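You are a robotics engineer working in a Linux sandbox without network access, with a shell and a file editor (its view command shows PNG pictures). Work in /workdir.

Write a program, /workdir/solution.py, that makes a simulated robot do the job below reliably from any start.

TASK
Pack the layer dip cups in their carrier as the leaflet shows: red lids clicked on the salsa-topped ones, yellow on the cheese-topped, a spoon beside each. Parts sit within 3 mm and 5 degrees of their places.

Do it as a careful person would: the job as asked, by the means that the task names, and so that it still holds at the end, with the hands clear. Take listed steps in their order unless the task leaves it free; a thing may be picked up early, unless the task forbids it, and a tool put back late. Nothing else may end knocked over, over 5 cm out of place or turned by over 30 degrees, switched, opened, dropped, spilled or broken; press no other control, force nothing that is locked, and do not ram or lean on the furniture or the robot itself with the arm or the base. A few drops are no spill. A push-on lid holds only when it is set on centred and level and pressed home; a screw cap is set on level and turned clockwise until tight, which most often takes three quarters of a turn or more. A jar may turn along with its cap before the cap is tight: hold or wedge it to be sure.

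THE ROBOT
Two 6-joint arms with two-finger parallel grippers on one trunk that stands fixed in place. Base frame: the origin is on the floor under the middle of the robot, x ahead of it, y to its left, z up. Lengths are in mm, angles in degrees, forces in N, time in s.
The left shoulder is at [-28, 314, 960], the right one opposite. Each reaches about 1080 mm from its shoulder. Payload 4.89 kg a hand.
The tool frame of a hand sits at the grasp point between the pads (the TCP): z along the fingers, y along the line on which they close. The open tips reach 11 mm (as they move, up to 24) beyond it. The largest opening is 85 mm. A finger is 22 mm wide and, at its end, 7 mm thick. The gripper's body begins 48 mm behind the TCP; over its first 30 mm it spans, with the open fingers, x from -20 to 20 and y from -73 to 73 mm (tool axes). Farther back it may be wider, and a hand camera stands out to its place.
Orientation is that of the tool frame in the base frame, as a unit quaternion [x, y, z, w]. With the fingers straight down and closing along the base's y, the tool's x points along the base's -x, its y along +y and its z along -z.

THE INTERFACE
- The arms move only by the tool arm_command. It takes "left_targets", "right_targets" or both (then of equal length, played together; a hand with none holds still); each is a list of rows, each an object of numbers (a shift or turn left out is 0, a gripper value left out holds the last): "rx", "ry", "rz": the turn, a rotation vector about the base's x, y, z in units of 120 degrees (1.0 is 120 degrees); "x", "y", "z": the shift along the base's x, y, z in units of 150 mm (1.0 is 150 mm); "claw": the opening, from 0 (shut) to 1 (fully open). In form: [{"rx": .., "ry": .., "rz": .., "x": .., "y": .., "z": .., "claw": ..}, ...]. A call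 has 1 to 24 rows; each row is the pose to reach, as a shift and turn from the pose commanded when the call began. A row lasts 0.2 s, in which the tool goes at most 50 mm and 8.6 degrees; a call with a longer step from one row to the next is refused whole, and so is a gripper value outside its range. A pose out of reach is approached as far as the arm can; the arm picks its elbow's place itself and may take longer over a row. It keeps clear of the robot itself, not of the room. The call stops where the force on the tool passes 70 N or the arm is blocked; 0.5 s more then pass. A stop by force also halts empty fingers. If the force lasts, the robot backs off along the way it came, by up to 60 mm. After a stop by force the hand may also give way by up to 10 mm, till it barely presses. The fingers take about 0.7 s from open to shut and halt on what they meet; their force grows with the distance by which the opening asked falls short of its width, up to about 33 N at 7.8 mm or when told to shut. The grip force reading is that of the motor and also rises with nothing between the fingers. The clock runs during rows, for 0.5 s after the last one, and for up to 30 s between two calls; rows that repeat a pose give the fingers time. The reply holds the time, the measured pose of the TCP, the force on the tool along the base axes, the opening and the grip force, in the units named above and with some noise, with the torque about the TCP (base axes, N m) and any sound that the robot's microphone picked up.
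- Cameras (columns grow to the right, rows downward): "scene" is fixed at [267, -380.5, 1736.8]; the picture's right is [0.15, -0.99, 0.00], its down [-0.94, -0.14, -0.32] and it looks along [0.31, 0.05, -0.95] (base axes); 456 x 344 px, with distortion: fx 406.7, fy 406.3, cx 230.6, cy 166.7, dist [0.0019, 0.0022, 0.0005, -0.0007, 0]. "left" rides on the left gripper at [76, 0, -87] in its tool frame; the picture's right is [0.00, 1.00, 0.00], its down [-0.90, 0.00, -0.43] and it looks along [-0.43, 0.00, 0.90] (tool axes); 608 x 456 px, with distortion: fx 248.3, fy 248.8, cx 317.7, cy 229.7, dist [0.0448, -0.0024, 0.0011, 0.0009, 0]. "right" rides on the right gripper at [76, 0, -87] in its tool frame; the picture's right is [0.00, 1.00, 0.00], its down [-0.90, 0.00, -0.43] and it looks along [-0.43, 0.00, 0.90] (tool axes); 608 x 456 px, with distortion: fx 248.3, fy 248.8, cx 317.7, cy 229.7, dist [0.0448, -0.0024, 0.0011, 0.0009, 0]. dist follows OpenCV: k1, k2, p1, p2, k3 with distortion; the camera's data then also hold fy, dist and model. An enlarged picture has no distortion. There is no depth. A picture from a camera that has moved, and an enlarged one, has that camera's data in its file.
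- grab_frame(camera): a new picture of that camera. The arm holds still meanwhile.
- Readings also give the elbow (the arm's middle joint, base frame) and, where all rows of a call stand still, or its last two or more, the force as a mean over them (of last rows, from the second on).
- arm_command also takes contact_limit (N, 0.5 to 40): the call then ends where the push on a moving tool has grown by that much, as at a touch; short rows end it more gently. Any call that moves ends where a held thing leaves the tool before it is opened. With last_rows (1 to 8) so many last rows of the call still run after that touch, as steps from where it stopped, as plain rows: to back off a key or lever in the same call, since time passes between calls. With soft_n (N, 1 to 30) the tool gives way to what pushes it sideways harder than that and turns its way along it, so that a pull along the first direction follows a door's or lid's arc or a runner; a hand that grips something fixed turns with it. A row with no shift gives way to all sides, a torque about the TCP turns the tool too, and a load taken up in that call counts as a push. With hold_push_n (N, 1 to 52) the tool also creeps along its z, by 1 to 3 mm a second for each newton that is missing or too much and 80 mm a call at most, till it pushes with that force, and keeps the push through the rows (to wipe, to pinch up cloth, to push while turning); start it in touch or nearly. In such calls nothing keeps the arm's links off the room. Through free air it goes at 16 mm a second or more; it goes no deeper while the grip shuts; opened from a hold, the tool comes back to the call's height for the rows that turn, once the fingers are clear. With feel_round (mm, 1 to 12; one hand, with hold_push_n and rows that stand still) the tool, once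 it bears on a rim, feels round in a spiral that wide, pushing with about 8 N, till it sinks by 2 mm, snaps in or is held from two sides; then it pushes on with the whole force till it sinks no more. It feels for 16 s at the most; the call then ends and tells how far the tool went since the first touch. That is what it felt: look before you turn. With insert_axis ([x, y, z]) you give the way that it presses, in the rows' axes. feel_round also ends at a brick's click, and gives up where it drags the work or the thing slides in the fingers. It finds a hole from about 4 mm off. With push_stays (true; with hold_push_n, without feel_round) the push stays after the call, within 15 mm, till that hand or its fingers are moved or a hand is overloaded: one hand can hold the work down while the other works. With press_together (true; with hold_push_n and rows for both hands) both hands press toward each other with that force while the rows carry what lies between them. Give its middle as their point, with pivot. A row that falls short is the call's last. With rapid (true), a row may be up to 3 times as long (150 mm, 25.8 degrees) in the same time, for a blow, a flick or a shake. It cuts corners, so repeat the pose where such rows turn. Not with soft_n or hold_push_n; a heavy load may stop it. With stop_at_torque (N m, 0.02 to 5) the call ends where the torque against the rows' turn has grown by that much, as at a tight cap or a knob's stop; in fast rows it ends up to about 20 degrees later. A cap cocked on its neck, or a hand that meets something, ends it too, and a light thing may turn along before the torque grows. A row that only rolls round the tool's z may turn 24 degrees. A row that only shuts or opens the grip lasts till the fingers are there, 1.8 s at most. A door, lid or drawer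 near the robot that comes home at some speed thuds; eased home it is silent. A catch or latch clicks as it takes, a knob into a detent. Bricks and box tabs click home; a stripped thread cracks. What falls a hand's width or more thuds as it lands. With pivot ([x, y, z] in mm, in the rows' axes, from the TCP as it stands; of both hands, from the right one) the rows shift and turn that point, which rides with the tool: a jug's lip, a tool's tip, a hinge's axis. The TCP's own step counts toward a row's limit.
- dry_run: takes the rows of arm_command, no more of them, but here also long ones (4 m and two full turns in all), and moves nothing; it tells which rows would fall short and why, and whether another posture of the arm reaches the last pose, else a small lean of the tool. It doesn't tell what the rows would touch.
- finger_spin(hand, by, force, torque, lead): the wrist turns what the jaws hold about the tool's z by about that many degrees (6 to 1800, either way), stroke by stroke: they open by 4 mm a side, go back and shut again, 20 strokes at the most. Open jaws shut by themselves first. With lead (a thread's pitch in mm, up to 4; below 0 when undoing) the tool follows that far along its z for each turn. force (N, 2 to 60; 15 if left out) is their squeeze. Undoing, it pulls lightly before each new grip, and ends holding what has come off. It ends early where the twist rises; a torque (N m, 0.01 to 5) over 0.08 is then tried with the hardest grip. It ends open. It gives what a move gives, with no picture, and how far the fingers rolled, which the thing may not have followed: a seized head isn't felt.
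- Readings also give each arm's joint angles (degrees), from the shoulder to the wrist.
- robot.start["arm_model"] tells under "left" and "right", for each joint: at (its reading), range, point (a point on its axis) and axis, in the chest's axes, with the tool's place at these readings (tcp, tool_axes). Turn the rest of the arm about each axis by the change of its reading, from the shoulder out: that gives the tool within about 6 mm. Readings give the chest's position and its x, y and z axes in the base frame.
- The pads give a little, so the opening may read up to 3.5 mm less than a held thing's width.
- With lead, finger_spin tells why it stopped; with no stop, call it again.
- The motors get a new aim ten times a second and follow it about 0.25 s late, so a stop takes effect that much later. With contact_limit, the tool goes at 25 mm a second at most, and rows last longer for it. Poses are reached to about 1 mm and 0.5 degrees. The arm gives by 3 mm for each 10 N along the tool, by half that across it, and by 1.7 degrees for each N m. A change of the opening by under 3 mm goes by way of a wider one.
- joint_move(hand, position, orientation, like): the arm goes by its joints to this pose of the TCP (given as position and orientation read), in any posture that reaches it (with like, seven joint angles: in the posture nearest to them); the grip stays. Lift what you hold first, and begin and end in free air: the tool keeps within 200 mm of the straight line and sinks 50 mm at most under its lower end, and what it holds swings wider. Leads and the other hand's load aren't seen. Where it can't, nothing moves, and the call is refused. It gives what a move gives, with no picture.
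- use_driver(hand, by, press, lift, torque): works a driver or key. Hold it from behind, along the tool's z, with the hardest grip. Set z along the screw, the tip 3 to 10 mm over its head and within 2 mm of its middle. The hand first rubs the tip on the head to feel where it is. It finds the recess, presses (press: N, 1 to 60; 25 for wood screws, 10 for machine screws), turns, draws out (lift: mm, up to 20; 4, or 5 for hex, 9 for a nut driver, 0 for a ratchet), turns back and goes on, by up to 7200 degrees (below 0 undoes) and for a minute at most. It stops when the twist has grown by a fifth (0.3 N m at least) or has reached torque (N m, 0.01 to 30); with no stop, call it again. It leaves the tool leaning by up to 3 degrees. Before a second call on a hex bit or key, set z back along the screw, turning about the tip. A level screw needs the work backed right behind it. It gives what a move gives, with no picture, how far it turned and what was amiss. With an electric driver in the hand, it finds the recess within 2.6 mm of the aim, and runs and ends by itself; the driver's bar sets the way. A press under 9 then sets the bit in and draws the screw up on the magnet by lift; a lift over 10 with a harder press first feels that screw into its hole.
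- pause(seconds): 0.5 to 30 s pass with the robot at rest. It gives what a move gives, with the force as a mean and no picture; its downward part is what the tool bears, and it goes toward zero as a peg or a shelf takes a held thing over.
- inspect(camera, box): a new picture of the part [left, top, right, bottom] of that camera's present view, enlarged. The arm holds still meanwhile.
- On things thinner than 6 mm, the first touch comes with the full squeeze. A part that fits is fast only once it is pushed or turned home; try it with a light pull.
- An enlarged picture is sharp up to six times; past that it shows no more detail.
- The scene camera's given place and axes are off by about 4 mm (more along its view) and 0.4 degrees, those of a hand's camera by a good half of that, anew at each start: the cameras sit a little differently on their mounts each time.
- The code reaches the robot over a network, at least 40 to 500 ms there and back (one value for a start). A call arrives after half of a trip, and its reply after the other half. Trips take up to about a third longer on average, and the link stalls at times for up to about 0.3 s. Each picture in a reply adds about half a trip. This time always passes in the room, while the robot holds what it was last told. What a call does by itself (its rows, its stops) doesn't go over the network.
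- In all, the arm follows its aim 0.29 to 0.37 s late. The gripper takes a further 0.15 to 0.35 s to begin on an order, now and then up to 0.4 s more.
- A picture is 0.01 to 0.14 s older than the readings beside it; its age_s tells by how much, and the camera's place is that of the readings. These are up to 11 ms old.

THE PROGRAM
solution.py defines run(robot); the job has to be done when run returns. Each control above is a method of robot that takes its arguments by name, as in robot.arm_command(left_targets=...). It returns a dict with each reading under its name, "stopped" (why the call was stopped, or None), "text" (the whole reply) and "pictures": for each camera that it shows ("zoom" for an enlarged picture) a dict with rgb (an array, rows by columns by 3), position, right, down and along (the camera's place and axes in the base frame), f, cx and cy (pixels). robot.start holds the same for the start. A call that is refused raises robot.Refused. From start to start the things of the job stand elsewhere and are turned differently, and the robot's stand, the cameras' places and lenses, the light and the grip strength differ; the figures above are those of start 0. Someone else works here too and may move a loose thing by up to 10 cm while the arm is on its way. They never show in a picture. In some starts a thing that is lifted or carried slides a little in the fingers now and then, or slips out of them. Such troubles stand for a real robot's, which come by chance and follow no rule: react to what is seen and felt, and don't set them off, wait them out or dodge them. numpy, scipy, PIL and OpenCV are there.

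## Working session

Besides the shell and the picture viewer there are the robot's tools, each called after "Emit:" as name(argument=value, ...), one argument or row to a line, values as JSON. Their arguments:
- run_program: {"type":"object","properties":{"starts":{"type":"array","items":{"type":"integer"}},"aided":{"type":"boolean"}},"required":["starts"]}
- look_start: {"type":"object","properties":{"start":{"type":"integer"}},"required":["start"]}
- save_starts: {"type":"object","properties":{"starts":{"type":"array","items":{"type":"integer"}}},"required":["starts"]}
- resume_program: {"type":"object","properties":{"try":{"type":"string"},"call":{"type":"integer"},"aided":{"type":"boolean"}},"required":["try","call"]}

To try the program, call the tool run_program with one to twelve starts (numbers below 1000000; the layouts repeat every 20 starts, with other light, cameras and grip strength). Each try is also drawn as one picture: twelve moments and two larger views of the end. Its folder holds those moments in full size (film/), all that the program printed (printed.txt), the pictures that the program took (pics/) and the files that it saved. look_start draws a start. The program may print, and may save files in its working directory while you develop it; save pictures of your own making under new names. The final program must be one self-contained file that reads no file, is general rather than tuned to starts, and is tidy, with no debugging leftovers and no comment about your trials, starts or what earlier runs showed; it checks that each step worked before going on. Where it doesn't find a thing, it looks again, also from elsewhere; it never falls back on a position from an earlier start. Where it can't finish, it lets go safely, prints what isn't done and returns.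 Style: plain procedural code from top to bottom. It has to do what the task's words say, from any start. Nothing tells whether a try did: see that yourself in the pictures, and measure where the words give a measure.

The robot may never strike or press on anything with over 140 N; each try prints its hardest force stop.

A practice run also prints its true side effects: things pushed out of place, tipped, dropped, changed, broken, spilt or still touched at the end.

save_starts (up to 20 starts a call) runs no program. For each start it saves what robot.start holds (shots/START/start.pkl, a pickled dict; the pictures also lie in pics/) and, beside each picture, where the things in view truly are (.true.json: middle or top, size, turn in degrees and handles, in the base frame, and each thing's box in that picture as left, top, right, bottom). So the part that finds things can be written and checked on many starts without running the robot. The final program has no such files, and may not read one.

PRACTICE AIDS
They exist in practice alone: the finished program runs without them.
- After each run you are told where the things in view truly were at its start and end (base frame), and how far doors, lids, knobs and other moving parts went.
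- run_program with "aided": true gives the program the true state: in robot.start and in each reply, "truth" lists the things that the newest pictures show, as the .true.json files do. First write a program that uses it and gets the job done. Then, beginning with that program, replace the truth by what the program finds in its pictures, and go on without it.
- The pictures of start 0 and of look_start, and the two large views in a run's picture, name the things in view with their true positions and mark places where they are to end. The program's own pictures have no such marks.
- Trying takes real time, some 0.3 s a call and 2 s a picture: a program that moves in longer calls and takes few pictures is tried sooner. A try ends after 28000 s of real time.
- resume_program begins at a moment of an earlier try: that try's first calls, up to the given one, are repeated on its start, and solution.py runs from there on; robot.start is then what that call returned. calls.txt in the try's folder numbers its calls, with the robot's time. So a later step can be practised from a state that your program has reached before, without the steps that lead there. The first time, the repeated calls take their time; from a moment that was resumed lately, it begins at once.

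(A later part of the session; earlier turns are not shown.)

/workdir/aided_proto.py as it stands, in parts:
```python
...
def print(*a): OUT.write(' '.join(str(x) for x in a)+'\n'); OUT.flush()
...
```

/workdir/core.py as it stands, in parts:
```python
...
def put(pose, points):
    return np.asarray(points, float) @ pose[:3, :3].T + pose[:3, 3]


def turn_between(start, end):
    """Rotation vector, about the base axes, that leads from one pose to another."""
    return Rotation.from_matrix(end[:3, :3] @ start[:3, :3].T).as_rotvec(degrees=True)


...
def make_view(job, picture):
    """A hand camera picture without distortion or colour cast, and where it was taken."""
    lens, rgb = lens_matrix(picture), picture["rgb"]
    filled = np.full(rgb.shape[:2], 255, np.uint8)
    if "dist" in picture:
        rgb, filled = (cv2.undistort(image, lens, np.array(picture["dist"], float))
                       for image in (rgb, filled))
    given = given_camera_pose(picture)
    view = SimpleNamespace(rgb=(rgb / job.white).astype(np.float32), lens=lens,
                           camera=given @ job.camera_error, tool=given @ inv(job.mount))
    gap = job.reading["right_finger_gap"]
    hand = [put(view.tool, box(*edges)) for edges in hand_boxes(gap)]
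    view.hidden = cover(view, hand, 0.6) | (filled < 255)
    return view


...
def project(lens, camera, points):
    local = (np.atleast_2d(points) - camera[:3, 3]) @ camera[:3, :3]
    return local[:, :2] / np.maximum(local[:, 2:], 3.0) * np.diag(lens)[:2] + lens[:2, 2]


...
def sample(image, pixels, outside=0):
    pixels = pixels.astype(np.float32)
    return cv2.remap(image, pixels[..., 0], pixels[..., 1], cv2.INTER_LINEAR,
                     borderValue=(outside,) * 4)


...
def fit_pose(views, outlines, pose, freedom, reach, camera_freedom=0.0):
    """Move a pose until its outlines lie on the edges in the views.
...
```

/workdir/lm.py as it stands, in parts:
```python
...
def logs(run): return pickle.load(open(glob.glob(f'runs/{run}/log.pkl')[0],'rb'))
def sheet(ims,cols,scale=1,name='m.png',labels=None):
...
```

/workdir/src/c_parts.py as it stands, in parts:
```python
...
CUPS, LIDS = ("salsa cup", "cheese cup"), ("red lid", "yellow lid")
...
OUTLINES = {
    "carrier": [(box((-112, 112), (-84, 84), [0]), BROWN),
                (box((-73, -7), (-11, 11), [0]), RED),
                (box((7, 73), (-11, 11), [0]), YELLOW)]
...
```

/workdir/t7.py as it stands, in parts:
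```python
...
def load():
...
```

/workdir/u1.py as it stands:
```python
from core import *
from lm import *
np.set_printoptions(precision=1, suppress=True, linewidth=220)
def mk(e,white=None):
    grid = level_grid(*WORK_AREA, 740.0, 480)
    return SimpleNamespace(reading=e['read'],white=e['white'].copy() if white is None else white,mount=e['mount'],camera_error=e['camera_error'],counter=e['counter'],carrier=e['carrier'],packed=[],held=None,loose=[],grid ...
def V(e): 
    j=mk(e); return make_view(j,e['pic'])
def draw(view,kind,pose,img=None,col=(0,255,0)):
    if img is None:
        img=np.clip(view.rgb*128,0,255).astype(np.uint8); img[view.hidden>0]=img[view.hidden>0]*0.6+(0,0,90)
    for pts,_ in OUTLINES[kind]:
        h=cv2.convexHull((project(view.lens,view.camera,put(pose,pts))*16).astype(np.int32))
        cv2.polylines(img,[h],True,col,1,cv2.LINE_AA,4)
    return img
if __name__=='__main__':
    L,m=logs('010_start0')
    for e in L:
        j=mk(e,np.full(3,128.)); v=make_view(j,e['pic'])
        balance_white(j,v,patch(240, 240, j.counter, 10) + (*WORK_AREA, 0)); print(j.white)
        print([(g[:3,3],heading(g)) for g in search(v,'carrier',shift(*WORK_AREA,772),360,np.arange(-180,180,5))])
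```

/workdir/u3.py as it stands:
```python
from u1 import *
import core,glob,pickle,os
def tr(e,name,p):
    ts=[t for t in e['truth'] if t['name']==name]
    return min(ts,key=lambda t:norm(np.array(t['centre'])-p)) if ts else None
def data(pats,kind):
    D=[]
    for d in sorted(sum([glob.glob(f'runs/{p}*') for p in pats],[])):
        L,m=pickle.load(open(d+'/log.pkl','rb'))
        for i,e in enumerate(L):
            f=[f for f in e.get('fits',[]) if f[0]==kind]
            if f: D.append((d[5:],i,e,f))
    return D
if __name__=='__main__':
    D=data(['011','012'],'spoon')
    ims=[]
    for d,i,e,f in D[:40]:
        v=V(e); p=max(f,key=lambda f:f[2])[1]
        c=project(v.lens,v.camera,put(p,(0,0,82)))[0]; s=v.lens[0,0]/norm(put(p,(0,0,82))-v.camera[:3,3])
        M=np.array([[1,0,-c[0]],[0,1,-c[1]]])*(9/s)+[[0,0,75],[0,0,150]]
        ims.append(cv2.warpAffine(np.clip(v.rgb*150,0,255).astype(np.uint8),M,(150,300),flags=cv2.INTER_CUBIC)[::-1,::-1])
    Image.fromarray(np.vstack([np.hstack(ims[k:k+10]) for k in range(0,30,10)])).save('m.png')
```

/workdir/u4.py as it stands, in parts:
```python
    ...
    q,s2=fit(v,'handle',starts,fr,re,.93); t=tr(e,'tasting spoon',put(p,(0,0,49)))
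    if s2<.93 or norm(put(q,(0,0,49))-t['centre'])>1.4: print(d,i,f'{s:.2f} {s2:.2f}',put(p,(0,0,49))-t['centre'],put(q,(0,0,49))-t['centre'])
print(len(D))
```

View /workdir/m.png

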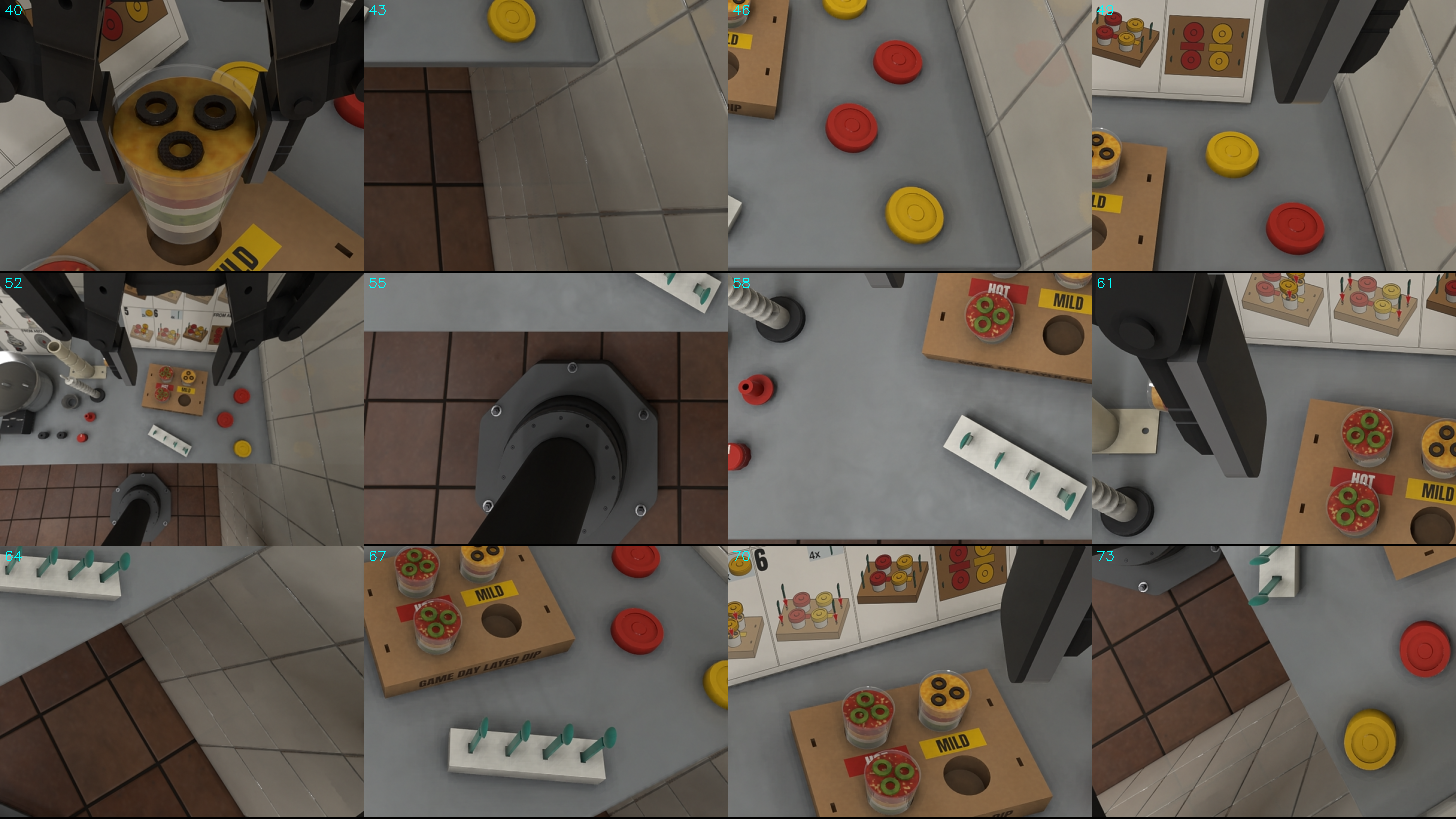

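```bash
cd /workdir; python - <<'E'
from u3 import *
ims=[];lab=[]
for run,name in (('013_start3','mild dip cup'),('012_start15','hot dip cup')):
    L,m=logs(run); n=0
    for i,e in enumerate(L):
        ts=[t for t in e['truth'] if t['name']==name and t['tilt']>60]
        if not ts or 'dist' in e['pic'] or n>=6: continue
        v=V(e); c=project(v.lens,v.camera,np.array(ts[0]['centre']))[0]
        if not(60<c[0]<548 and 60<c[1]<396): continue
        s=v.lens[0,0]/norm(ts[0]['centre']-v.camera[:3,3])
        M=np.array([[1,0,-c[0]],[0,1,-c[1]]])*(2.5/s)+[[0,0,304],[0,0,228]]
        ims.append(cv2.warpAffine(np.clip(v.rgb*128,0,255).astype(np.uint8),M,(608,456),flags=cv2.INTER_CUBIC)); lab.append((run[4:],i)); n+=1
        if n==1: print(ts[0])
sheet(ims,4,.6,labels=lab)
E
```

```text
{'name': 'mild dip cup', 'centre': [793.0, -20.0, 763.0], 'size': [52.0, 52.0, 68.0], 'yaw': -8.0, 'tilt': 85, 'foot_top_z': [725.0, 800.0]}
{'name': 'hot dip cup', 'centre': [489.0, -44.0, 763.0], 'size': [52.0, 52.0, 68.0], 'yaw': 95.0, 'tilt': 85, 'foot_top_z': [730.0, 795.0]}
```

View /workdir/m.png

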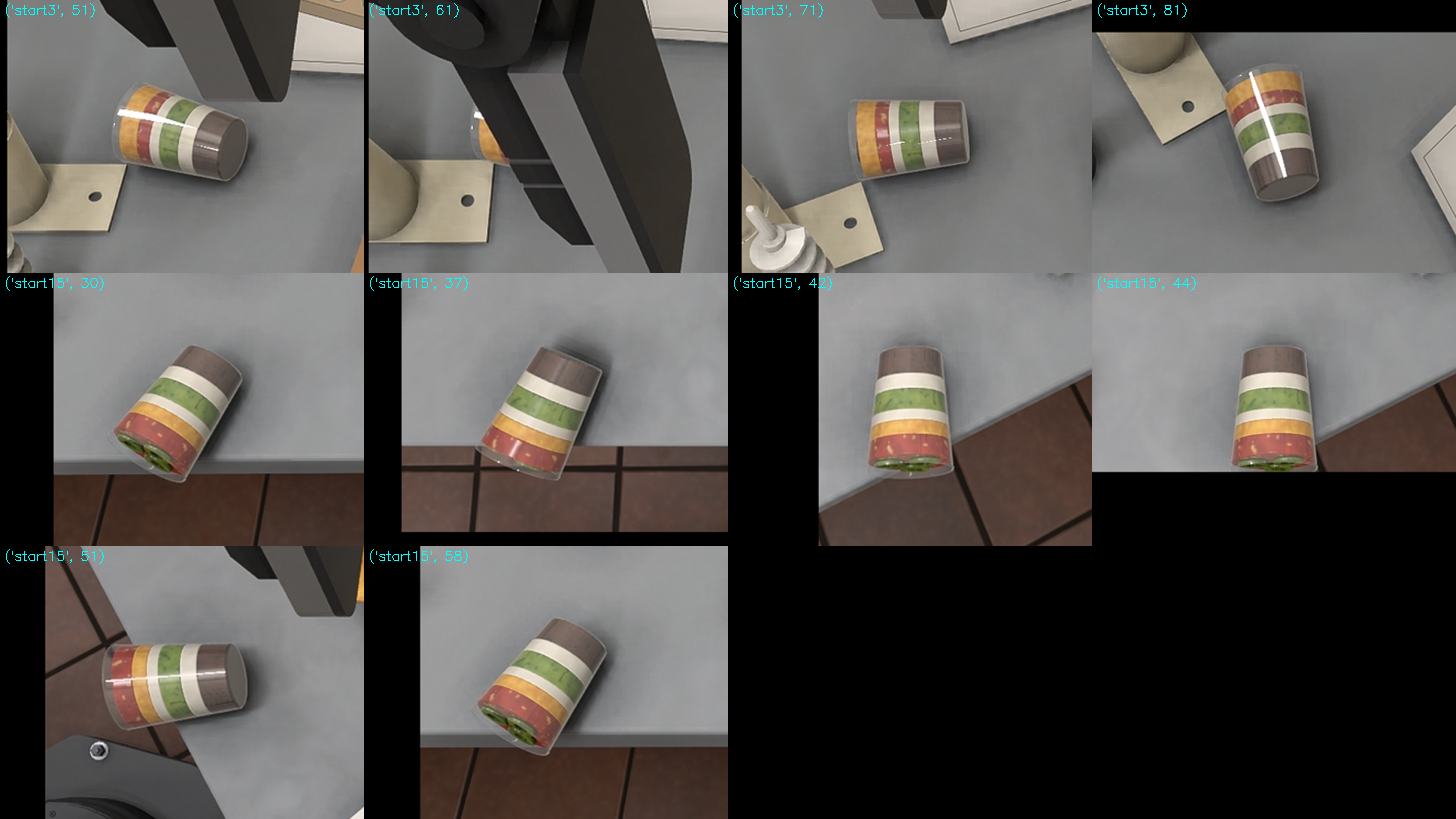

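```bash
cd /workdir; cat > u6.py <<'E'
from u3 import *
for d in sorted(glob.glob('runs/013*')):
    L,m=pickle.load(open(d+'/log.pkl','rb'))
    C=[e for e in L[2:14] if 'dist' not in e['pic'] and np.allclose(e['camera_error'],np.eye(4))]
    vs=[V(e) for e in C]; c=C[0]['carrier']
    p,s,er=fit_pose(vs,OUTLINES['carrier'],c,(5,5,8,0,0,3),8,3)
    p2,s2,er2=fit_pose(vs,OUTLINES['carrier'],c,(5,5,0,0,0,3),8,3)
    p3,s3,er3=fit_pose(vs,OUTLINES['carrier'],c,(5,5,8,0,0,3),8,6)
    print(d[9:],len(vs),p[:3,3],f'{s:.2f}',er[:3,3],turn_between(np.eye(4),er),'|',f'{s2:.2f}',er2[:3,3],'|',p3[2,3].round(1))
L,m=logs('013_start10'); rows=[]
for i,e in enumerate(L):
    for f in e.get('fits',[]):
        if f[0] in CUPS and f[2]>.8 and abs(f[1][2,3]-740)<1.5 and abs(V(e).tool[2,3]-799)<3:
            v=V(e); to=put(inv(f[1]),v.camera[:3,3]); a=np.arctan2(to[1],to[0]); z=np.arange(0,66,.25); r=20.2+z*(25.9-20.2)/68
            pts=put(f[1],np.c_[r*np.cos(a),r*np.sin(a),z]); col=sample(v.rgb,project(v.lens,v.camera,pts)[None])[0]
            g=norm(col[4:]-col[:-4],axis=1); pk=[z[k+2] for k in range(3,len(g)-3) if g[k]==g[max(k-8,0):k+9].max() and g[k]>.08]
            print(f[0],i,pk)
E
python u6.py
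```

```text
start10 5 [ 592.7 -234.6  772. ] 1.00 [-2.9 -1.9 -3.5] [ 0.1 -0.   0. ] | 1.00 [-2.9 -1.9 -3.5] | 772.0
start11 5 [ 684.8 -255.4  772.2] 1.00 [ 4.5 -0.6  0.3] [-0.1 -0.1 -0. ] | 1.00 [ 4.6 -0.8  0.5] | 772.2
start12 5 [ 619.8 -323.6  769.8] 0.98 [-0.5  2.3  2.8] [-0.2 -0.  -0. ] | 0.85 [-0.4  4.2  0.8] | 769.7
start14 5 [ 756.  -328.   771.8] 1.00 [ 0.5  0.2 -2.6] [ 0.3 -0.2 -0.1] | 1.00 [ 0.5  0.4 -2.8] | 771.8
start16 5 [ 735.3 -242.2  772. ] 1.00 [ 1.3 -2.7  3.2] [-0.   0.1  0.1] | 1.00 [ 1.4 -2.7  3.3] | 772.0
start17 5 [ 738.3 -246.2  771.9] 1.00 [-0.6  2.2 -1.8] [-0.  -0.  -0.2] | 1.00 [-0.6  2.4 -2. ] | 771.9
start18 5 [ 699.  -249.2  772.4] 1.00 [-0.8  1.  -5.2] [-0.  0. -0.] | 1.00 [-0.8  0.6 -4.9] | 772.4
start3 5 [ 682.7 -253.8  772.7] 0.99 [ 0.6 -3.2 -0.1] [-0.2  0.1  0.1] | 0.98 [ 0.6 -3.7  0.7] | 772.7
start4 5 [ 644.9 -287.5  771.9] 1.00 [ 1.7  1.3 -0.8] [-0.1  0.1  0.1] | 1.00 [ 1.7  1.4 -0.8] | 771.9
start5 5 [ 584.8 -235.7  772.4] 1.00 [-1.5  0.   4.2] [-0.1  0.2 -0.1] | 1.00 [-1.5 -0.3  4.5] | 772.4
start6 5 [ 607.4 -295.8  772.4] 1.00 [-1.2 -1.5 -0.5] [-0.3 -0.  -0.1] | 1.00 [-1.2 -1.8 -0.2] | 772.4
start7 5 [ 568.3 -342.   772.3] 0.99 [ 1.3 -0.  -3.1] [-0.  0.  0.] | 0.99 [ 1.3 -0.2 -2.9] | 772.3
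salsa cup 27 [np.float64(1.25), np.float64(19.0), np.float64(28.0), np.float64(39.25), np.float64(45.75), np.float64(54.0), np.float64(63.5)]
salsa cup 32 [np.float64(1.25), np.float64(18.25), np.float64(28.0), np.float64(39.25), np.float64(45.75), np.float64(53.5), np.float64(60.0)]
cheese cup 37 [np.float64(18.75), np.float64(28.0), np.float64(39.25), np.float64(45.5), np.float64(49.25), np.float64(53.0), np.float64(63.25)]
cheese cup 42 [np.float64(2.5), np.float64(18.25), np.float64(28.0), np.float64(39.25), np.float64(45.75), np.float64(53.0), np.float64(63.25)]
```

```bash
cd /workdir; grep -E "held|lower|take|fit (salsa|red)" runs/013_start12/out.txt | sed -n '7,16p;26,38p' | cut -c1-140; python - <<'E'
from u3 import *
L,m=logs('013_start12'); p=L[0]['pic']; print({k:v for k,v in p.items() if k!='rgb'}); p=L[3]['pic']; print({k:v for k,v in p.items() if k!='rgb'})
E
```

```text
  31.5     fit salsa cup <[ 431.1 -160.2  737.8] h-0 l0.0> share 0.90 err [ 2.1 -0.2 -2.2] truetilt 0 pic18
  31.5     fit salsa cup <[696.8 -78.  737.8] h-0 l0.0> share 0.94 err [ 1.8 -1.  -2.2] truetilt 0 pic18
  31.5     fit red lid <[ 622.5 -515.3  737.8] h0 l0.0> share 1.00 err [ 2.5 -1.3 -2.2] truetilt 0 pic19
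  31.5     fit salsa cup <[697.7 -77.8 737.8] h0 l0.0> share 0.93 err [ 2.7 -0.8 -2.2] truetilt 0 pic21
  44.8       fit salsa cup <[ 429.4 -159.4  737.8] h-0 l0.0> share 0.66 err [ 0.4  0.6 -2.2] truetilt 0 pic22
  54.6       fit salsa cup <[ 428.8 -159.6  737.8] h-0 l0.0> share 0.82 err [-0.2  0.4 -2.2] truetilt 0 pic23
  56.0     take salsa cup <[ 428.8 -159.6  737.8] h30 l0.0>
  70.6     fit salsa cup <[ 656.7 -281.8  794.5] h32 l0.6> share 0.88 err [ 0.4  0.5 -2.5] truetilt 0 pic25
  70.6     held [ 0.1 -0.1 59.4] [ 0.6 -0.3 -0.1] gap 50.6 err [ 0.1  0.6 -2.9] truetilt 0 pic25
  78.6     lower -0.33
 158.2     held [ 0.2  1.  59. ] [-0.2  0.1 -0. ] gap 49.9 err [ 0.   0.4 -2.4] truetilt 0 pic35
 164.9     lower -0.18
 186.0     take cheese cup <[ 514.2 -116.5  737.8] h30 l0.0>
 200.7     held [ 0.   3.3 60.4] [-2.1  0.6  0.4] gap 50.6 err [ 0.   0.6 -2.9] truetilt 3 pic40
 208.6     lower -0.45
 218.2       fit red lid <[ 619.6 -514.2  737.8] h0 l0.0> share 1.00 err [-0.4 -0.2 -2.2] truetilt 0 pic42
 229.1       fit red lid <[ 619.3 -514.4  737.8] h0 l0.0> share 0.81 err [-0.7 -0.4 -2.2] truetilt 0 pic43
 230.6     take red lid <[ 619.3 -514.4  737.8] h60 l0.0>
 245.1     fit red lid <[ 656.8 -282.5  835.6] h32 l0.5> share 0.82 err [-1.2 -0.5 -2.4] truetilt 0 pic45
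 245.1     held [-5.   0.7 24.8] [  0.1 -24.4   0.3] gap 57.5 err [-1.4 -0.5 -3. ] truetilt 0 pic45
 256.1     lower -0.18
 259.6     fit red lid <[ 656.9 -282.9  801.8] h-88 l0.3> share 0.97 err [-1.   0.  -2.2] truetilt 0 pic46
 266.1       fit red lid <[ 522.3 -559.   737.8] h0 l0.0> share 1.00 err [-0.7 -0.  -2.2] truetilt 0 pic47
{'position': array([ 256.4, -290.4, 1362.9]), 'right': array([0., 1., 0.]), 'down': array([ 0.8, -0. ,  0.6]), 'along': array([ 0.6, -0. , -0.8]), 'f': 248.3, 'cx': 317.7, 'cy': 229.7, 'fy': 248.8, 'dist': array([ 0., -0.,  0.,  0.,  0.]), 'model': 'radial', 'age_s': 0.086}
{'position': array([ 592.3, -323.4, 1130.4]), 'right': array([-0.,  1.,  0.]), 'down': array([1. , 0. , 0.2]), 'along': array([ 0.2,  0. , -1. ]), 'f': 724.1, 'cx': 307.7, 'cy': 316.9, 'age_s': 0.064}
```

```bash
cd /workdir && ls && cat build.sh && wc -l src/*.py dev.py && cat src/a_head.py src/b_geom.py src/c_parts.py
```

```text
aided_proto.py
body.py
build.sh
col.py
core.py
dev.py
ev.py
lib.py
lm.py
m.png
m1.png
meas.py
mont.py
ortho.py
pics
runs
shots
show.py
slides.py
solution.py
src
start0
t1.py
t2.py
t3.py
t4.py
t5.py
t6.py
t7.py
t8.py
tab.py
tools.py
u1.py
u2.py
u3.py
u4.py
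u5.py
u6.py
cat src/[a-z]_*.py > core.py
if [ "$1" = final ]; then cp core.py solution.py; else (cat core.py; echo "_EXTRA = '$EXTRA'.split()"; cat dev.py) > solution.py; fi
   14 src/a_head.py
   71 src/b_geom.py
  100 src/c_parts.py
  236 src/d_vision.py
  121 src/e_moving.py
  200 src/f_finding.py
  279 src/g_steps.py
   82 dev.py
 1103 total
"""Pack four layer dip cups into their carrier, click their lids on and add a spoon to each.

The right arm does the work and its hand camera does the seeing. Lengths are in mm and
angles in degrees. A pose is a 4x4 matrix in the base frame.
"""
from types import SimpleNamespace

import cv2
import numpy as np
from numpy.linalg import inv, norm
from scipy.optimize import least_squares
from scipy.spatial.distance import cdist
from scipy.spatial.transform import Rotation

# ---------------------------------------------------------------------------- geometry


def shift(x=0.0, y=0.0, z=0.0):
    pose = np.eye(4)
    pose[:3, 3] = x, y, z
    return pose


def turn(x=0.0, y=0.0, z=0.0):
    """Pose that turns by a rotation vector."""
    pose = np.eye(4)
    pose[:3, :3] = Rotation.from_rotvec([x, y, z], degrees=True).as_matrix()
    return pose


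def nudge(six):
    return shift(*six[:3]) @ turn(*six[3:])


def put(pose, points):
    return np.asarray(points, float) @ pose[:3, :3].T + pose[:3, 3]


def turn_between(start, end):
    """Rotation vector, about the base axes, that leads from one pose to another."""
    return Rotation.from_matrix(end[:3, :3] @ start[:3, :3].T).as_rotvec(degrees=True)


def heading(pose):
    return np.degrees(np.arctan2(pose[1, 0], pose[0, 0]))


def lean(pose):
    return np.degrees(np.arccos(min(abs(pose[2, 2]), 1)))


def apart(first, second):
    """Level distance between two poses."""
    return norm(first[:2, 3] - second[:2, 3])


def at_height(pose, z):
    return shift(z=z - pose[2, 3]) @ pose


def box(xs, ys, zs):
    return np.stack(np.meshgrid(xs, ys, zs, indexing="ij"), axis=-1).reshape(-1, 3).astype(float)


def circle(radius, z, x=0.0, y=0.0):
    angle = np.radians(np.arange(0, 360, 7.5))
    return np.c_[x + radius * np.cos(angle), y + radius * np.sin(angle), np.full(len(angle), z)]


def patch(half_x, half_y, z, step=2):
    """Points that fill a level rectangle."""
    return box(np.arange(-half_x, half_x + 1, step), np.arange(-half_y, half_y + 1, step), [z])


def disc(radius, z, step=2):
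    points = patch(radius, radius, z, step)
    return points[norm(points[:, :2], axis=1) <= radius]


def frame(half_x, half_y, z):
    """Points along the sides of a level rectangle."""
    points = patch(half_x, half_y, z)
    return points[(np.abs(points[:, 0]) > half_x - 3) | (np.abs(points[:, 1]) > half_y - 3)]


# ---------------------------------------------------------------------------- the parts
# The carrier's and the spoon rack's pose is the middle of the top; x runs from the HOT to
# the MILD end, and along the rack. A cup's or lid's pose is the middle of its underside.
# A spoon's pose is the end of its handle, with z toward the bowl and x out of its hollow.

CUPS, LIDS = ("salsa cup", "cheese cup"), ("red lid", "yellow lid")
CARRIER_HEIGHT, SOCKET_DEPTH = 32.0, 28.0
WELLS = [(-40.0, 39.0), (-40.0, -39.0), (40.0, 39.0), (40.0, -39.0)]
SLOTS = [(-97.0, 39.0), (-97.0, -39.0), (97.0, 39.0), (97.0, -39.0)]
CUP_HEIGHT, TOPPING_HEIGHT = 68.0, 63.0
LID_HEIGHT, LID_SEAT = 14.0, 60.0
RACK_HEIGHT, RACK_DEPTH, RACK_SLOTS = 24.0, 20.0, [-57.0, -19.0, 19.0, 57.0]

# The height of the part that shows best, the width in the fingers, and their opening
# on the way to the thing and away from it.
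CUP = SimpleNamespace(face=TOPPING_HEIGHT, width=(46, 54), wide=70, loose=64)
LID = SimpleNamespace(face=LID_HEIGHT, width=(54, 60), wide=74, loose=68)
SPOON = SimpleNamespace(face=50.0, width=(1.5, 6), wide=22, loose=14)
SIZES = {**dict.fromkeys(CUPS, CUP), **dict.fromkeys(LIDS, LID), "spoon": SPOON}

# Points on the top of what the hand has to keep clear of.
TOPS = {"carrier": patch(112, 84, 0, 8),
        "rack": np.r_[patch(78, 20, 0, 6), box(np.arange(-63, 64, 6), (-9, 0, 9), [78])],
        "spoon": patch(4, 8, 98, 4),
        **dict.fromkeys(CUPS, np.r_[circle(26, CUP_HEIGHT), disc(24, CUP_HEIGHT, 8)]),
        **dict.fromkeys(LIDS, np.r_[circle(29, LID_HEIGHT), disc(24, LID_HEIGHT, 8)])}

# Weights on red, green and blue that make a surface stand out from what lies around it,
# and the floor under which all colours count alike.
BROWN = (1.0, 0.0, -1.0), -2.0
HOLE = (-1.0, 0.0, 1.0), -2.0
RED = (1.0, -1.0, 0.0), -2.0
YELLOW = (0.0, 1.0, -1.2), -2.0
TEAL = (-1.0, 0.6, 0.4), 0.0
DIP = (0.25, 0.0, -1.0), -2.0
BRIGHT = (0.4, 0.4, 0.2), 0.0
SHADE = (-1.0, 0.0, 0.0), -3.0

# Seen from the side of its x axis, a topping ends at its own far edge and at the near rim.
TOPPING_EDGE = np.r_[circle(24.85, TOPPING_HEIGHT)[12:37], np.roll(circle(25, 67.5), 12, 0)[:25]]
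LID_EDGE = np.r_[circle(28.9, 0), circle(28.9, 11.5), circle(27.7, LID_HEIGHT)]
BOWL_EDGE = np.concatenate([circle(size, x)[:, ::-1] * (1, 9.3, 13) + (0, 0, 85) for size, x in
                            ((1, 1.75), (1, 1.15), (0.8, 0), (0.6, -0.85), (0.3, -1.7))])

# An outline is a convex set of points and the weights that are higher inside than outside.
OUTLINES = {
    "carrier": [(box((-112, 112), (-84, 84), [0]), BROWN),
                (box((-73, -7), (-11, 11), [0]), RED),
                (box((7, 73), (-11, 11), [0]), YELLOW)]
    + [(circle(23.2, 0, x, y), HOLE) for x, y in WELLS]
    + [(box((x - 2.3, x + 2.3), (y - 5.3, y + 5.3), [0]), HOLE) for x, y in SLOTS],
    "rack": [(box((-78, 78), (-20, 20), [0]), BRIGHT)],
    "salsa cup": [(TOPPING_EDGE, DIP)],
    "cheese cup": [(TOPPING_EDGE, DIP)],
    "red lid": [(LID_EDGE, RED), (circle(21.1, LID_HEIGHT), SHADE)],
    "yellow lid": [(LID_EDGE, YELLOW), (circle(21.1, LID_HEIGHT), SHADE)],
    "spoon": [(box((-1.3, 1.3), (-4.5, 4.5), (24, 74)), TEAL), (BOWL_EDGE, TEAL)],
}

# A pattern tells a thing by zones: level points, their colours and the least share of them.
PATTERNS = {
    "carrier": [(frame(106, 78, 0), ["card"], 0.5),
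                (frame(120, 92, 0), ["not card"], 0.5),
                (patch(30, 8, 0) - (40, 0, 0), ["red"], 0.0)],
    "rack": [(frame(74, 16, 0), ["white", "teal"], 0.65),
             (frame(84, 26, 0), ["not white"], 0.5),
             (box(RACK_SLOTS, np.arange(-6, 7), [30]), ["teal"], 0.01)],
    "salsa cup": [(disc(22, TOPPING_HEIGHT), ["red", "pepper"], 0.65),
                  (disc(16, TOPPING_HEIGHT), ["pepper"], 0.25),
                  (circle(22, TOPPING_HEIGHT), ["red"], 0.35),
                  (circle(33, TOPPING_HEIGHT), ["counter"], 0.2)],
    "cheese cup": [(disc(22, TOPPING_HEIGHT), ["golden", "olive"], 0.75),
                   (disc(16, TOPPING_HEIGHT), ["olive"], 0.2),
                   (circle(21, TOPPING_HEIGHT), ["golden"], 0.65),
                   (circle(33, TOPPING_HEIGHT), ["counter"], 0.2)],
    "red lid": [(disc(26, LID_HEIGHT), ["red"], 0.88),
                (circle(38, LID_HEIGHT), ["counter"], 0.2)],
    "yellow lid": [(disc(26, LID_HEIGHT), ["golden"], 0.88),
                   (disc(16, LID_HEIGHT), ["not olive"], 0.85),
                   (circle(38, LID_HEIGHT), ["counter"], 0.2)],
}


def fingertip_reach(gap):
    """How far the fingertips stand beyond the tool point; they swing out as they close."""
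    return np.sqrt(57.1 ** 2 - (gap / 2 - 4.9) ** 2) - 32.5


def hand_boxes(gap):
    """Boxes around the fingers, their links and the palm, in the tool frame."""
    pad, tip = gap / 2, fingertip_reach(gap)
    boxes = [((-20, 20), (-45, 45), (-90, -48)), ((-38, 38), (-38, 38), (-90, -75))]
    for side in (-1, 1):
        boxes += [((-11, 11), (side * pad, side * (pad + 7)), (tip - 38, tip)),
                  ((-8, 8), (side * pad, side * (pad + 16)), (tip - 38, tip - 8)),
                  ((-20, 20), (side * pad, side * (pad + 20)), (tip - 55, tip - 38)),
                  ((-20, 20), (side * min(pad, 20), side * max(pad + 32, 62)), (-90, tip - 45))]
    return boxes
```

```bash
cd /workdir && cat src/d_vision.py src/e_moving.py
```

```text
# ---------------------------------------------------------------------------- seeing

CELL = 3.0  # mm to a cell of the maps


def given_camera_pose(picture):
    axes = np.column_stack([picture["right"], picture["down"], picture["along"]])
    pose = shift(*picture["position"])
    pose[:3, :3] = Rotation.from_matrix(axes).as_matrix()
    return pose


def lens_matrix(picture):
    return np.array([[picture["f"], 0, picture["cx"]],
                     [0, picture.get("fy", picture["f"]), picture["cy"]],
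                     [0, 0, 1.0]])


def make_view(job, picture):
    """A hand camera picture without distortion or colour cast, and where it was taken."""
    lens, rgb = lens_matrix(picture), picture["rgb"]
    filled = np.full(rgb.shape[:2], 255, np.uint8)
    if "dist" in picture:
        rgb, filled = (cv2.undistort(image, lens, np.array(picture["dist"], float))
                       for image in (rgb, filled))
    given = given_camera_pose(picture)
    view = SimpleNamespace(rgb=(rgb / job.white).astype(np.float32), lens=lens,
                           camera=given @ job.camera_error, tool=given @ inv(job.mount))
    gap = job.reading["right_finger_gap"]
    hand = [put(view.tool, box(*edges)) for edges in hand_boxes(gap)]
    view.hidden = cover(view, hand, 0.6) | (filled < 255)
    return view


def look(job):
    return make_view(job, job.robot.grab_frame(camera="right")["pictures"]["right"])


def look_closely(job, point, half):
    """An enlarged view of what lies within about half mm of a point."""
    local = put(inv(hand_pose(job.reading) @ job.mount), point)
    local[2] = max(local[2], 30)
    lens, distortion = lens_matrix(job.picture), np.array(job.picture["dist"], float)
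    pixel = cv2.projectPoints(local[None], np.zeros(3), np.zeros(3), lens, distortion)[0][0, 0]
    size = np.array(job.picture["rgb"].shape[1::-1])
    extent = size * np.clip(half * lens[0, 0] / local[2] / size[0], 1 / 12, 0.49)
    pixel = np.clip(pixel, extent, size - extent)
    edges = [int(value) for value in (*(pixel - extent), *(pixel + extent))]
    return make_view(job, job.robot.inspect(camera="right", box=edges)["pictures"]["zoom"])


def project(lens, camera, points):
    local = (np.atleast_2d(points) - camera[:3, 3]) @ camera[:3, :3]
    return local[:, :2] / np.maximum(local[:, 2:], 3.0) * np.diag(lens)[:2] + lens[:2, 2]


def cover(view, bodies, margin):
    """Mask of the pixels that these convex bodies hide, grown by about margin mm."""
    mask = np.zeros(view.rgb.shape[:2], np.uint8)
    for points in bodies:
        depth = (points - view.camera[:3, 3]) @ view.camera[:3, 2]
        if depth.max() > 5:
            pixels = project(view.lens, view.camera, points).round().astype(np.int32)
            hull = cv2.convexHull(pixels)
            width = 2 * margin * view.lens[0, 0] / max(depth.mean(), 50)
            cv2.fillConvexPoly(mask, hull, 1)
            cv2.polylines(mask, [hull], True, 1, int(width) + 1)
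    return mask


def sample(image, pixels, outside=0):
    pixels = pixels.astype(np.float32)
    return cv2.remap(image, pixels[..., 0], pixels[..., 1], cv2.INTER_LINEAR,
                     borderValue=(outside,) * 4)


def level_grid(x, y, z, half):
    """The cells of a square map, with rows along x and columns along y."""
    steps = np.arange(-half, half + 1, CELL)
    return box(x + steps, y + steps, [z]).reshape(len(steps), -1, 3)


def colour_map(view, grid):
    """Which cells of a map the view shows, and which have the colour of which surface."""
    pixels = project(view.lens, view.camera, grid.reshape(-1, 3)).reshape(*grid.shape[:2], 2)
    rgb = sample(view.rgb, pixels)
    hue, saturation, value = cv2.split(cv2.cvtColor(rgb, cv2.COLOR_RGB2HSV))
    hue = (hue + 40) % 360 - 40
    warmth = (rgb[..., 0] - rgb[..., 2]) / np.maximum(value, 0.01)
    gold = rgb @ (0.5, 0.5, -1.2)
    gold_around = cv2.morphologyEx(gold, cv2.MORPH_CLOSE, np.ones((7, 7)))
    paleness = np.clip(100 * rgb.min(axis=2), 0, 255).astype(np.uint8)

    def band(low, high, least, most=1.0):
        return ((hue > low) & (hue <= high) & (saturation > least) & (saturation <= most)
                & (value > 0.15))

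    seen = sample(view.hidden, pixels, 1) == 0
    masks = {"card": band(22, 35, 0.40, 0.61) & (value > 0.5),
             "red": band(-15, 16, 0.22),
             "golden": band(27, 54, 0.33),
             "pepper": band(20, 110, 0.2),
             "olive": (gold < 0.65 * gold_around) & (gold_around > 0.15),
             "teal": band(135, 190, 0.2),
             "white": (saturation < 0.15) & (paleness > 1.25 * cv2.medianBlur(paleness, 61)),
             "counter": (saturation < 0.1) & (warmth < 0.045) & (value > 0.45) & (value < 1.5)}
    masks.update({"not " + name: ~mask for name, mask in masks.items()})
    return {name: mask & seen for name, mask in masks.items()}, seen


def search(view, kind, around, half, yaws=(0,)):
    """Level poses within half mm of a pose, and at its height, where a kind of thing shows.

    The best match comes first.
    """
    x, y, z = around[:3, 3]
    border = int(max(norm(zone[0][:, :2], axis=1).max() for zone in PATTERNS[kind]) / CELL) + 1
    maps = {height: colour_map(view, level_grid(x, y, z + height, half + border * CELL))
            for height in {zone[0][0, 2] for zone in PATTERNS[kind]}}
    totals = 0.0
    for points, colours, least in PATTERNS[kind]:
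        masks, seen = maps[points[0, 2]]
        shown = np.any([masks[name] for name in colours], axis=0)
        shares = []
        for yaw in yaws:
            cells = np.round(put(turn(z=yaw), points)[:, :2] / CELL).astype(int) + border
            stamp = np.zeros((2 * border + 1,) * 2, np.float32)
            np.add.at(stamp, tuple(cells.T), 1 / len(cells))
            hits, looks = (cv2.matchTemplate(layer.astype(np.float32), stamp, cv2.TM_CCORR)
                           for layer in (shown, seen))
            shares.append(hits / np.maximum(looks, 0.75))
        totals = totals + np.where(np.array(shares) > least - 1e-3, shares, -np.inf)

    grid = level_grid(x, y, z, half)
    poses = []
    while totals.max() > 0:
        which, row, column = np.unravel_index(np.argmax(totals), totals.shape)
        poses.append(shift(*grid[row, column]) @ turn(z=yaws[which]))
        totals[:, norm(grid - grid[row, column], axis=2) < border * CELL] = -np.inf
    return poses


def find_edges(view, outlines, pose, reach):
    """Search up to reach mm across the outlines, as they look at this pose, for their edges.

    Returns points on the model, outward normals, the pixels found and their weights.
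    """
    found = []
    for points, (weights, floor) in outlines:
        placed = put(pose, points)
        corners = project(view.lens, view.camera, placed)
        start = cv2.convexHull(corners.astype(np.float32), returnPoints=False)[:, 0]
        end = np.roll(start, -1)
        sides = corners[end] - corners[start]
        lengths = np.maximum(norm(sides, axis=1), 1e-6)
        passed = np.cumsum(lengths)
        along = np.linspace(0, passed[-1], int(np.clip(passed[-1] / 4, 16, 300)), endpoint=False)
        side = np.searchsorted(passed, along)
        share = (1 - (passed[side] - along) / lengths[side])[:, None]
        model = points[start[side]] * (1 - share) + points[end[side]] * share
        normals = np.c_[sides[side, 1], -sides[side, 0]] / lengths[side, None]
        pixels = project(view.lens, view.camera, put(pose, model))

        scale = view.lens[0, 0] / norm(placed.mean(axis=0) - view.camera[:3, 3])
        span = max(int(round(reach * scale)), 2)
        offsets = np.arange(-span - 2.0, span + 2.5)
        across = pixels[:, None] + normals[:, None] * offsets[None, :, None]
        contrast = cv2.GaussianBlur(np.maximum(view.rgb @ np.float32(weights), floor), (0, 0), 0.8)
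        profile = sample(contrast, across)
        drop = profile[:, :-2] - profile[:, 2:]
        blocked = sample(view.hidden, across, 1) > 0
        drop[blocked[:, :-2] | blocked[:, 2:]] = 0
        nearness = 1 - 0.4 * (offsets[2:-2] / span) ** 2
        best = np.argmax(drop[:, 1:-1] * nearness, axis=1) + 1
        before, peak, after = (drop[np.arange(len(best)), best + k] for k in (-1, 0, 1))
        between = 0.5 * (after - before) / np.maximum(2 * peak - before - after, 1e-6)
        step = offsets[best + 1] + np.clip(between, -0.5, 0.5)
        seen = ~blocked[:, span:span + 5].any(axis=1)
        strength = np.clip((peak - 0.015) / 0.04, 0, 1)
        found.append([a[seen] for a in (model, normals, pixels + normals * step[:, None], strength)])
    return [np.concatenate(column) for column in zip(*found)]


def fit_pose(views, outlines, pose, freedom, reach, camera_freedom=0.0):
    """Move a pose until its outlines lie on the edges in the views.

    freedom holds the expected errors along and about the pose's own axes (0 is fixed).
    With camera_freedom the camera's error on its mount is solved for as well.
    Returns the pose, the share of the visible outline that fits and the camera's correction.
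    """
    spread = np.r_[freedom, camera_freedom * np.array([1, 1, 1, 0.1, 0.1, 0.1])]
    free = spread > 0
    values = np.zeros(12)

    def unpack(chosen):
        values[free] = chosen * spread[free]
        return pose @ nudge(values[:6]), nudge(values[6:])

    def misses(chosen):
        moved, correction = unpack(chosen)
        return np.concatenate([
            np.sum((project(view.lens, view.camera @ correction, put(moved, model)) - pixels)
                   * normals, axis=1) for view, (model, normals, pixels, _) in zip(views, edges)])

    chosen = np.zeros(free.sum())
    for span in (reach, reach, reach / 2, max(reach / 4, 0.8), 0.8):
        moved, correction = unpack(chosen)
        edges = [find_edges(SimpleNamespace(**{**vars(view), "camera": view.camera @ correction}),
                            outlines, moved, span) for view in views]
        strength = np.concatenate([edge[3] for edge in edges])
        if len(strength) < 12:
            return pose, 0.0, np.eye(4)
        pixel = norm(moved[:3, 3] - views[0].camera[:3, 3]) / views[0].lens[0, 0]
        for slack in np.maximum(np.array([0.6, 0.3, 0.15]) * span / pixel, 0.6):
            weight = np.sqrt(strength / (1 + (misses(chosen) / slack) ** 2) ** 2) / 3
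            chosen = least_squares(lambda v: np.r_[misses(v) * weight, v], chosen,
                                   max_nfev=3).x
    support = np.mean((np.abs(misses(chosen)) < max(1.0, 0.35 / pixel)) & (strength > 0.3))
    moved, correction = unpack(chosen)
    return moved, support, correction


def fit(view, kind, starts, freedom, reach, enough=0.8):
    """The best fit of a kind of thing from several starting poses, and its share."""
    best = starts[0], 0.0
    for start in starts:
        toward = put(inv(start), view.camera[:3, 3])
        facing = turn(z=np.degrees(np.arctan2(toward[1], toward[0])) if kind in CUPS else 0)
        pose, share, _ = fit_pose([view], OUTLINES[kind], start @ facing, freedom, reach)
        if share > best[1]:
            best = pose @ inv(facing), share
        if share > enough:
            break
    return best


# ---------------------------------------------------------------------------- moving

DOWN = turn(y=180)
TRAVEL_HEIGHT = 210.0  # of the tool point over the counter


class Stuck(Exception):
    """A step cannot be finished; the text says why."""


def hand_pose(reading, hand="right"):
    pose = shift(*reading[hand + "_position"])
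    pose[:3, :3] = Rotation.from_quat(reading[hand + "_orientation"]).as_matrix()
    return pose


def row(start, end, share=1.0):
    numbers = np.r_[(end - start)[:3, 3] / 150, turn_between(start, end) / 120] * share
    return dict(zip(("x", "y", "z", "rx", "ry", "rz"), numbers.tolist()))


def move(job, target, step=40.0, hand="right", **options):
    """Go straight to a pose in rows of step mm; returns why the arm stopped early, if it did."""
    start = hand_pose(job.reading, hand)
    count = 1 + int(max(norm((target - start)[:3, 3]) / step,
                        norm(turn_between(start, target)) / 8))
    for done in range(0, count, 23):
        rows = [row(start, target, k / count) for k in range(1, min(23, count - done) + 1)]
        job.reading = job.robot.arm_command(**{hand + "_targets": rows + rows[-1:]}, **options)
        if job.reading["stopped"]:
            break
    return job.reading["stopped"]


def settle(job, goal, held, tolerance):
    """Bring a pose that rides with the tool to a goal, to within a level tolerance."""
    move(job, goal @ inv(held), step=5, contact_limit=4)
    for _ in range(6):
        tool = hand_pose(job.reading)
        miss = (goal - tool @ held)[:3, 3]
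        if norm(miss[:2]) < tolerance or job.reading["stopped"]:
            break
        move(job, shift(*miss) @ tool, step=5, contact_limit=4)


def set_fingers(job, gap):
    job.reading = job.robot.arm_command(right_targets=[{"claw": gap / 85}])


def route(job, target):
    """Poses that lead up to the travel height and on to the place over a target."""
    height = job.counter + TRAVEL_HEIGHT
    return [at_height(pose, max(pose[2, 3], height)) for pose in (hand_pose(job.reading), target)]


def travel(job, target):
    for pose in route(job, target):
        if np.abs(pose - hand_pose(job.reading)).max() > 0.01:
            stopped = move(job, pose, step=25 if job.held else 40)
            if stopped:
                raise Stuck(stopped)


def rise(job, height):
    """Go straight up by some mm, gently at first."""
    tool = hand_pose(job.reading)
    return move(job, shift(z=height) @ tool, step=12)


def wrist_room(job, tool):
    """Distance to the wall from the wrist's housing, which stands out to the right."""
    wrist = put(tool, (0, 0, -242))
    x, y = (wrist - job.shoulder)[:2]
    swing = np.arctan2(y, x) - np.arcsin(min(134 / np.hypot(x, y), 1))
    left = np.array([-np.sin(swing), np.cos(swing), 0])
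    link = np.cross(tool[:3, 2], left)
    end = wrist - 100 * link / norm(link) - 187 * left
    return end[1] - 45 * abs(left[0]) - job.wall


def in_reach(job, target):
    """Whether the arm can go to a tool pose from above, with its wrist clear of the wall."""
    if wrist_room(job, target) < 25:
        return False
    rows = [row(hand_pose(job.reading), pose) for pose in route(job, target) + [target]]
    return "every row is in reach" in job.robot.dry_run(right_targets=rows)["text"]


def obstacles(job, besides):
    """Points on the tops of the known things, and high points over all else on the counter."""
    known = [put(job.carrier, TOPS["carrier"])]
    known += [put(job.carrier @ thing.pose, TOPS[thing.kind]) for thing in job.packed]
    known += [put(thing.pose, TOPS[thing.kind]) for thing in job.loose if thing is not besides]
    taken = ~job.clear & (job.grid[..., 0] > job.front)
    taken = cv2.morphologyEx(taken.astype(np.uint8), cv2.MORPH_OPEN, np.ones((4, 4)))
    return np.concatenate(known + [job.grid[::2, ::2][taken[::2, ::2] > 0] + (0, 0, 270)])


def choose(job, tools, gap, besides=None):
    """Of these tool poses, one in reach that leaves the hand most room and leans least."""
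    camera, wrist = ((55, 100), (-25, 25), (-115, -80)), ((-35, 35), (-35, 35), (-240, -110))
    hand = np.concatenate([box(*(np.linspace(*edge, 3) for edge in edges))
                           for edges in hand_boxes(gap) + [camera, wrist]])
    tops = obstacles(job, besides)
    tops = tops[norm(tops[:, :2] - tools[0][:2, 3], axis=1) < 200]

    def cost(tool):
        points = put(tool, hand)
        level, above = cdist(points[:, :2], tops[:, :2]), points[:, 2:] - tops[:, 2]
        room = np.hypot(level, np.maximum(above, 0)).min(axis=1, initial=np.inf)
        room = np.minimum(room, points[:, 1] - job.wall)
        return (np.sum(np.maximum(1 - room / 18, 0) ** 2) + 0.1 * lean(tool)
                + 0.003 * abs(heading(tool @ DOWN) - 30))

    usable = [tool for tool in tools if abs(heading(tool @ DOWN)) < 150]
    for tool in sorted(usable, key=cost):
        if in_reach(job, tool):
            return tool
    raise Stuck("it is out of reach")
```

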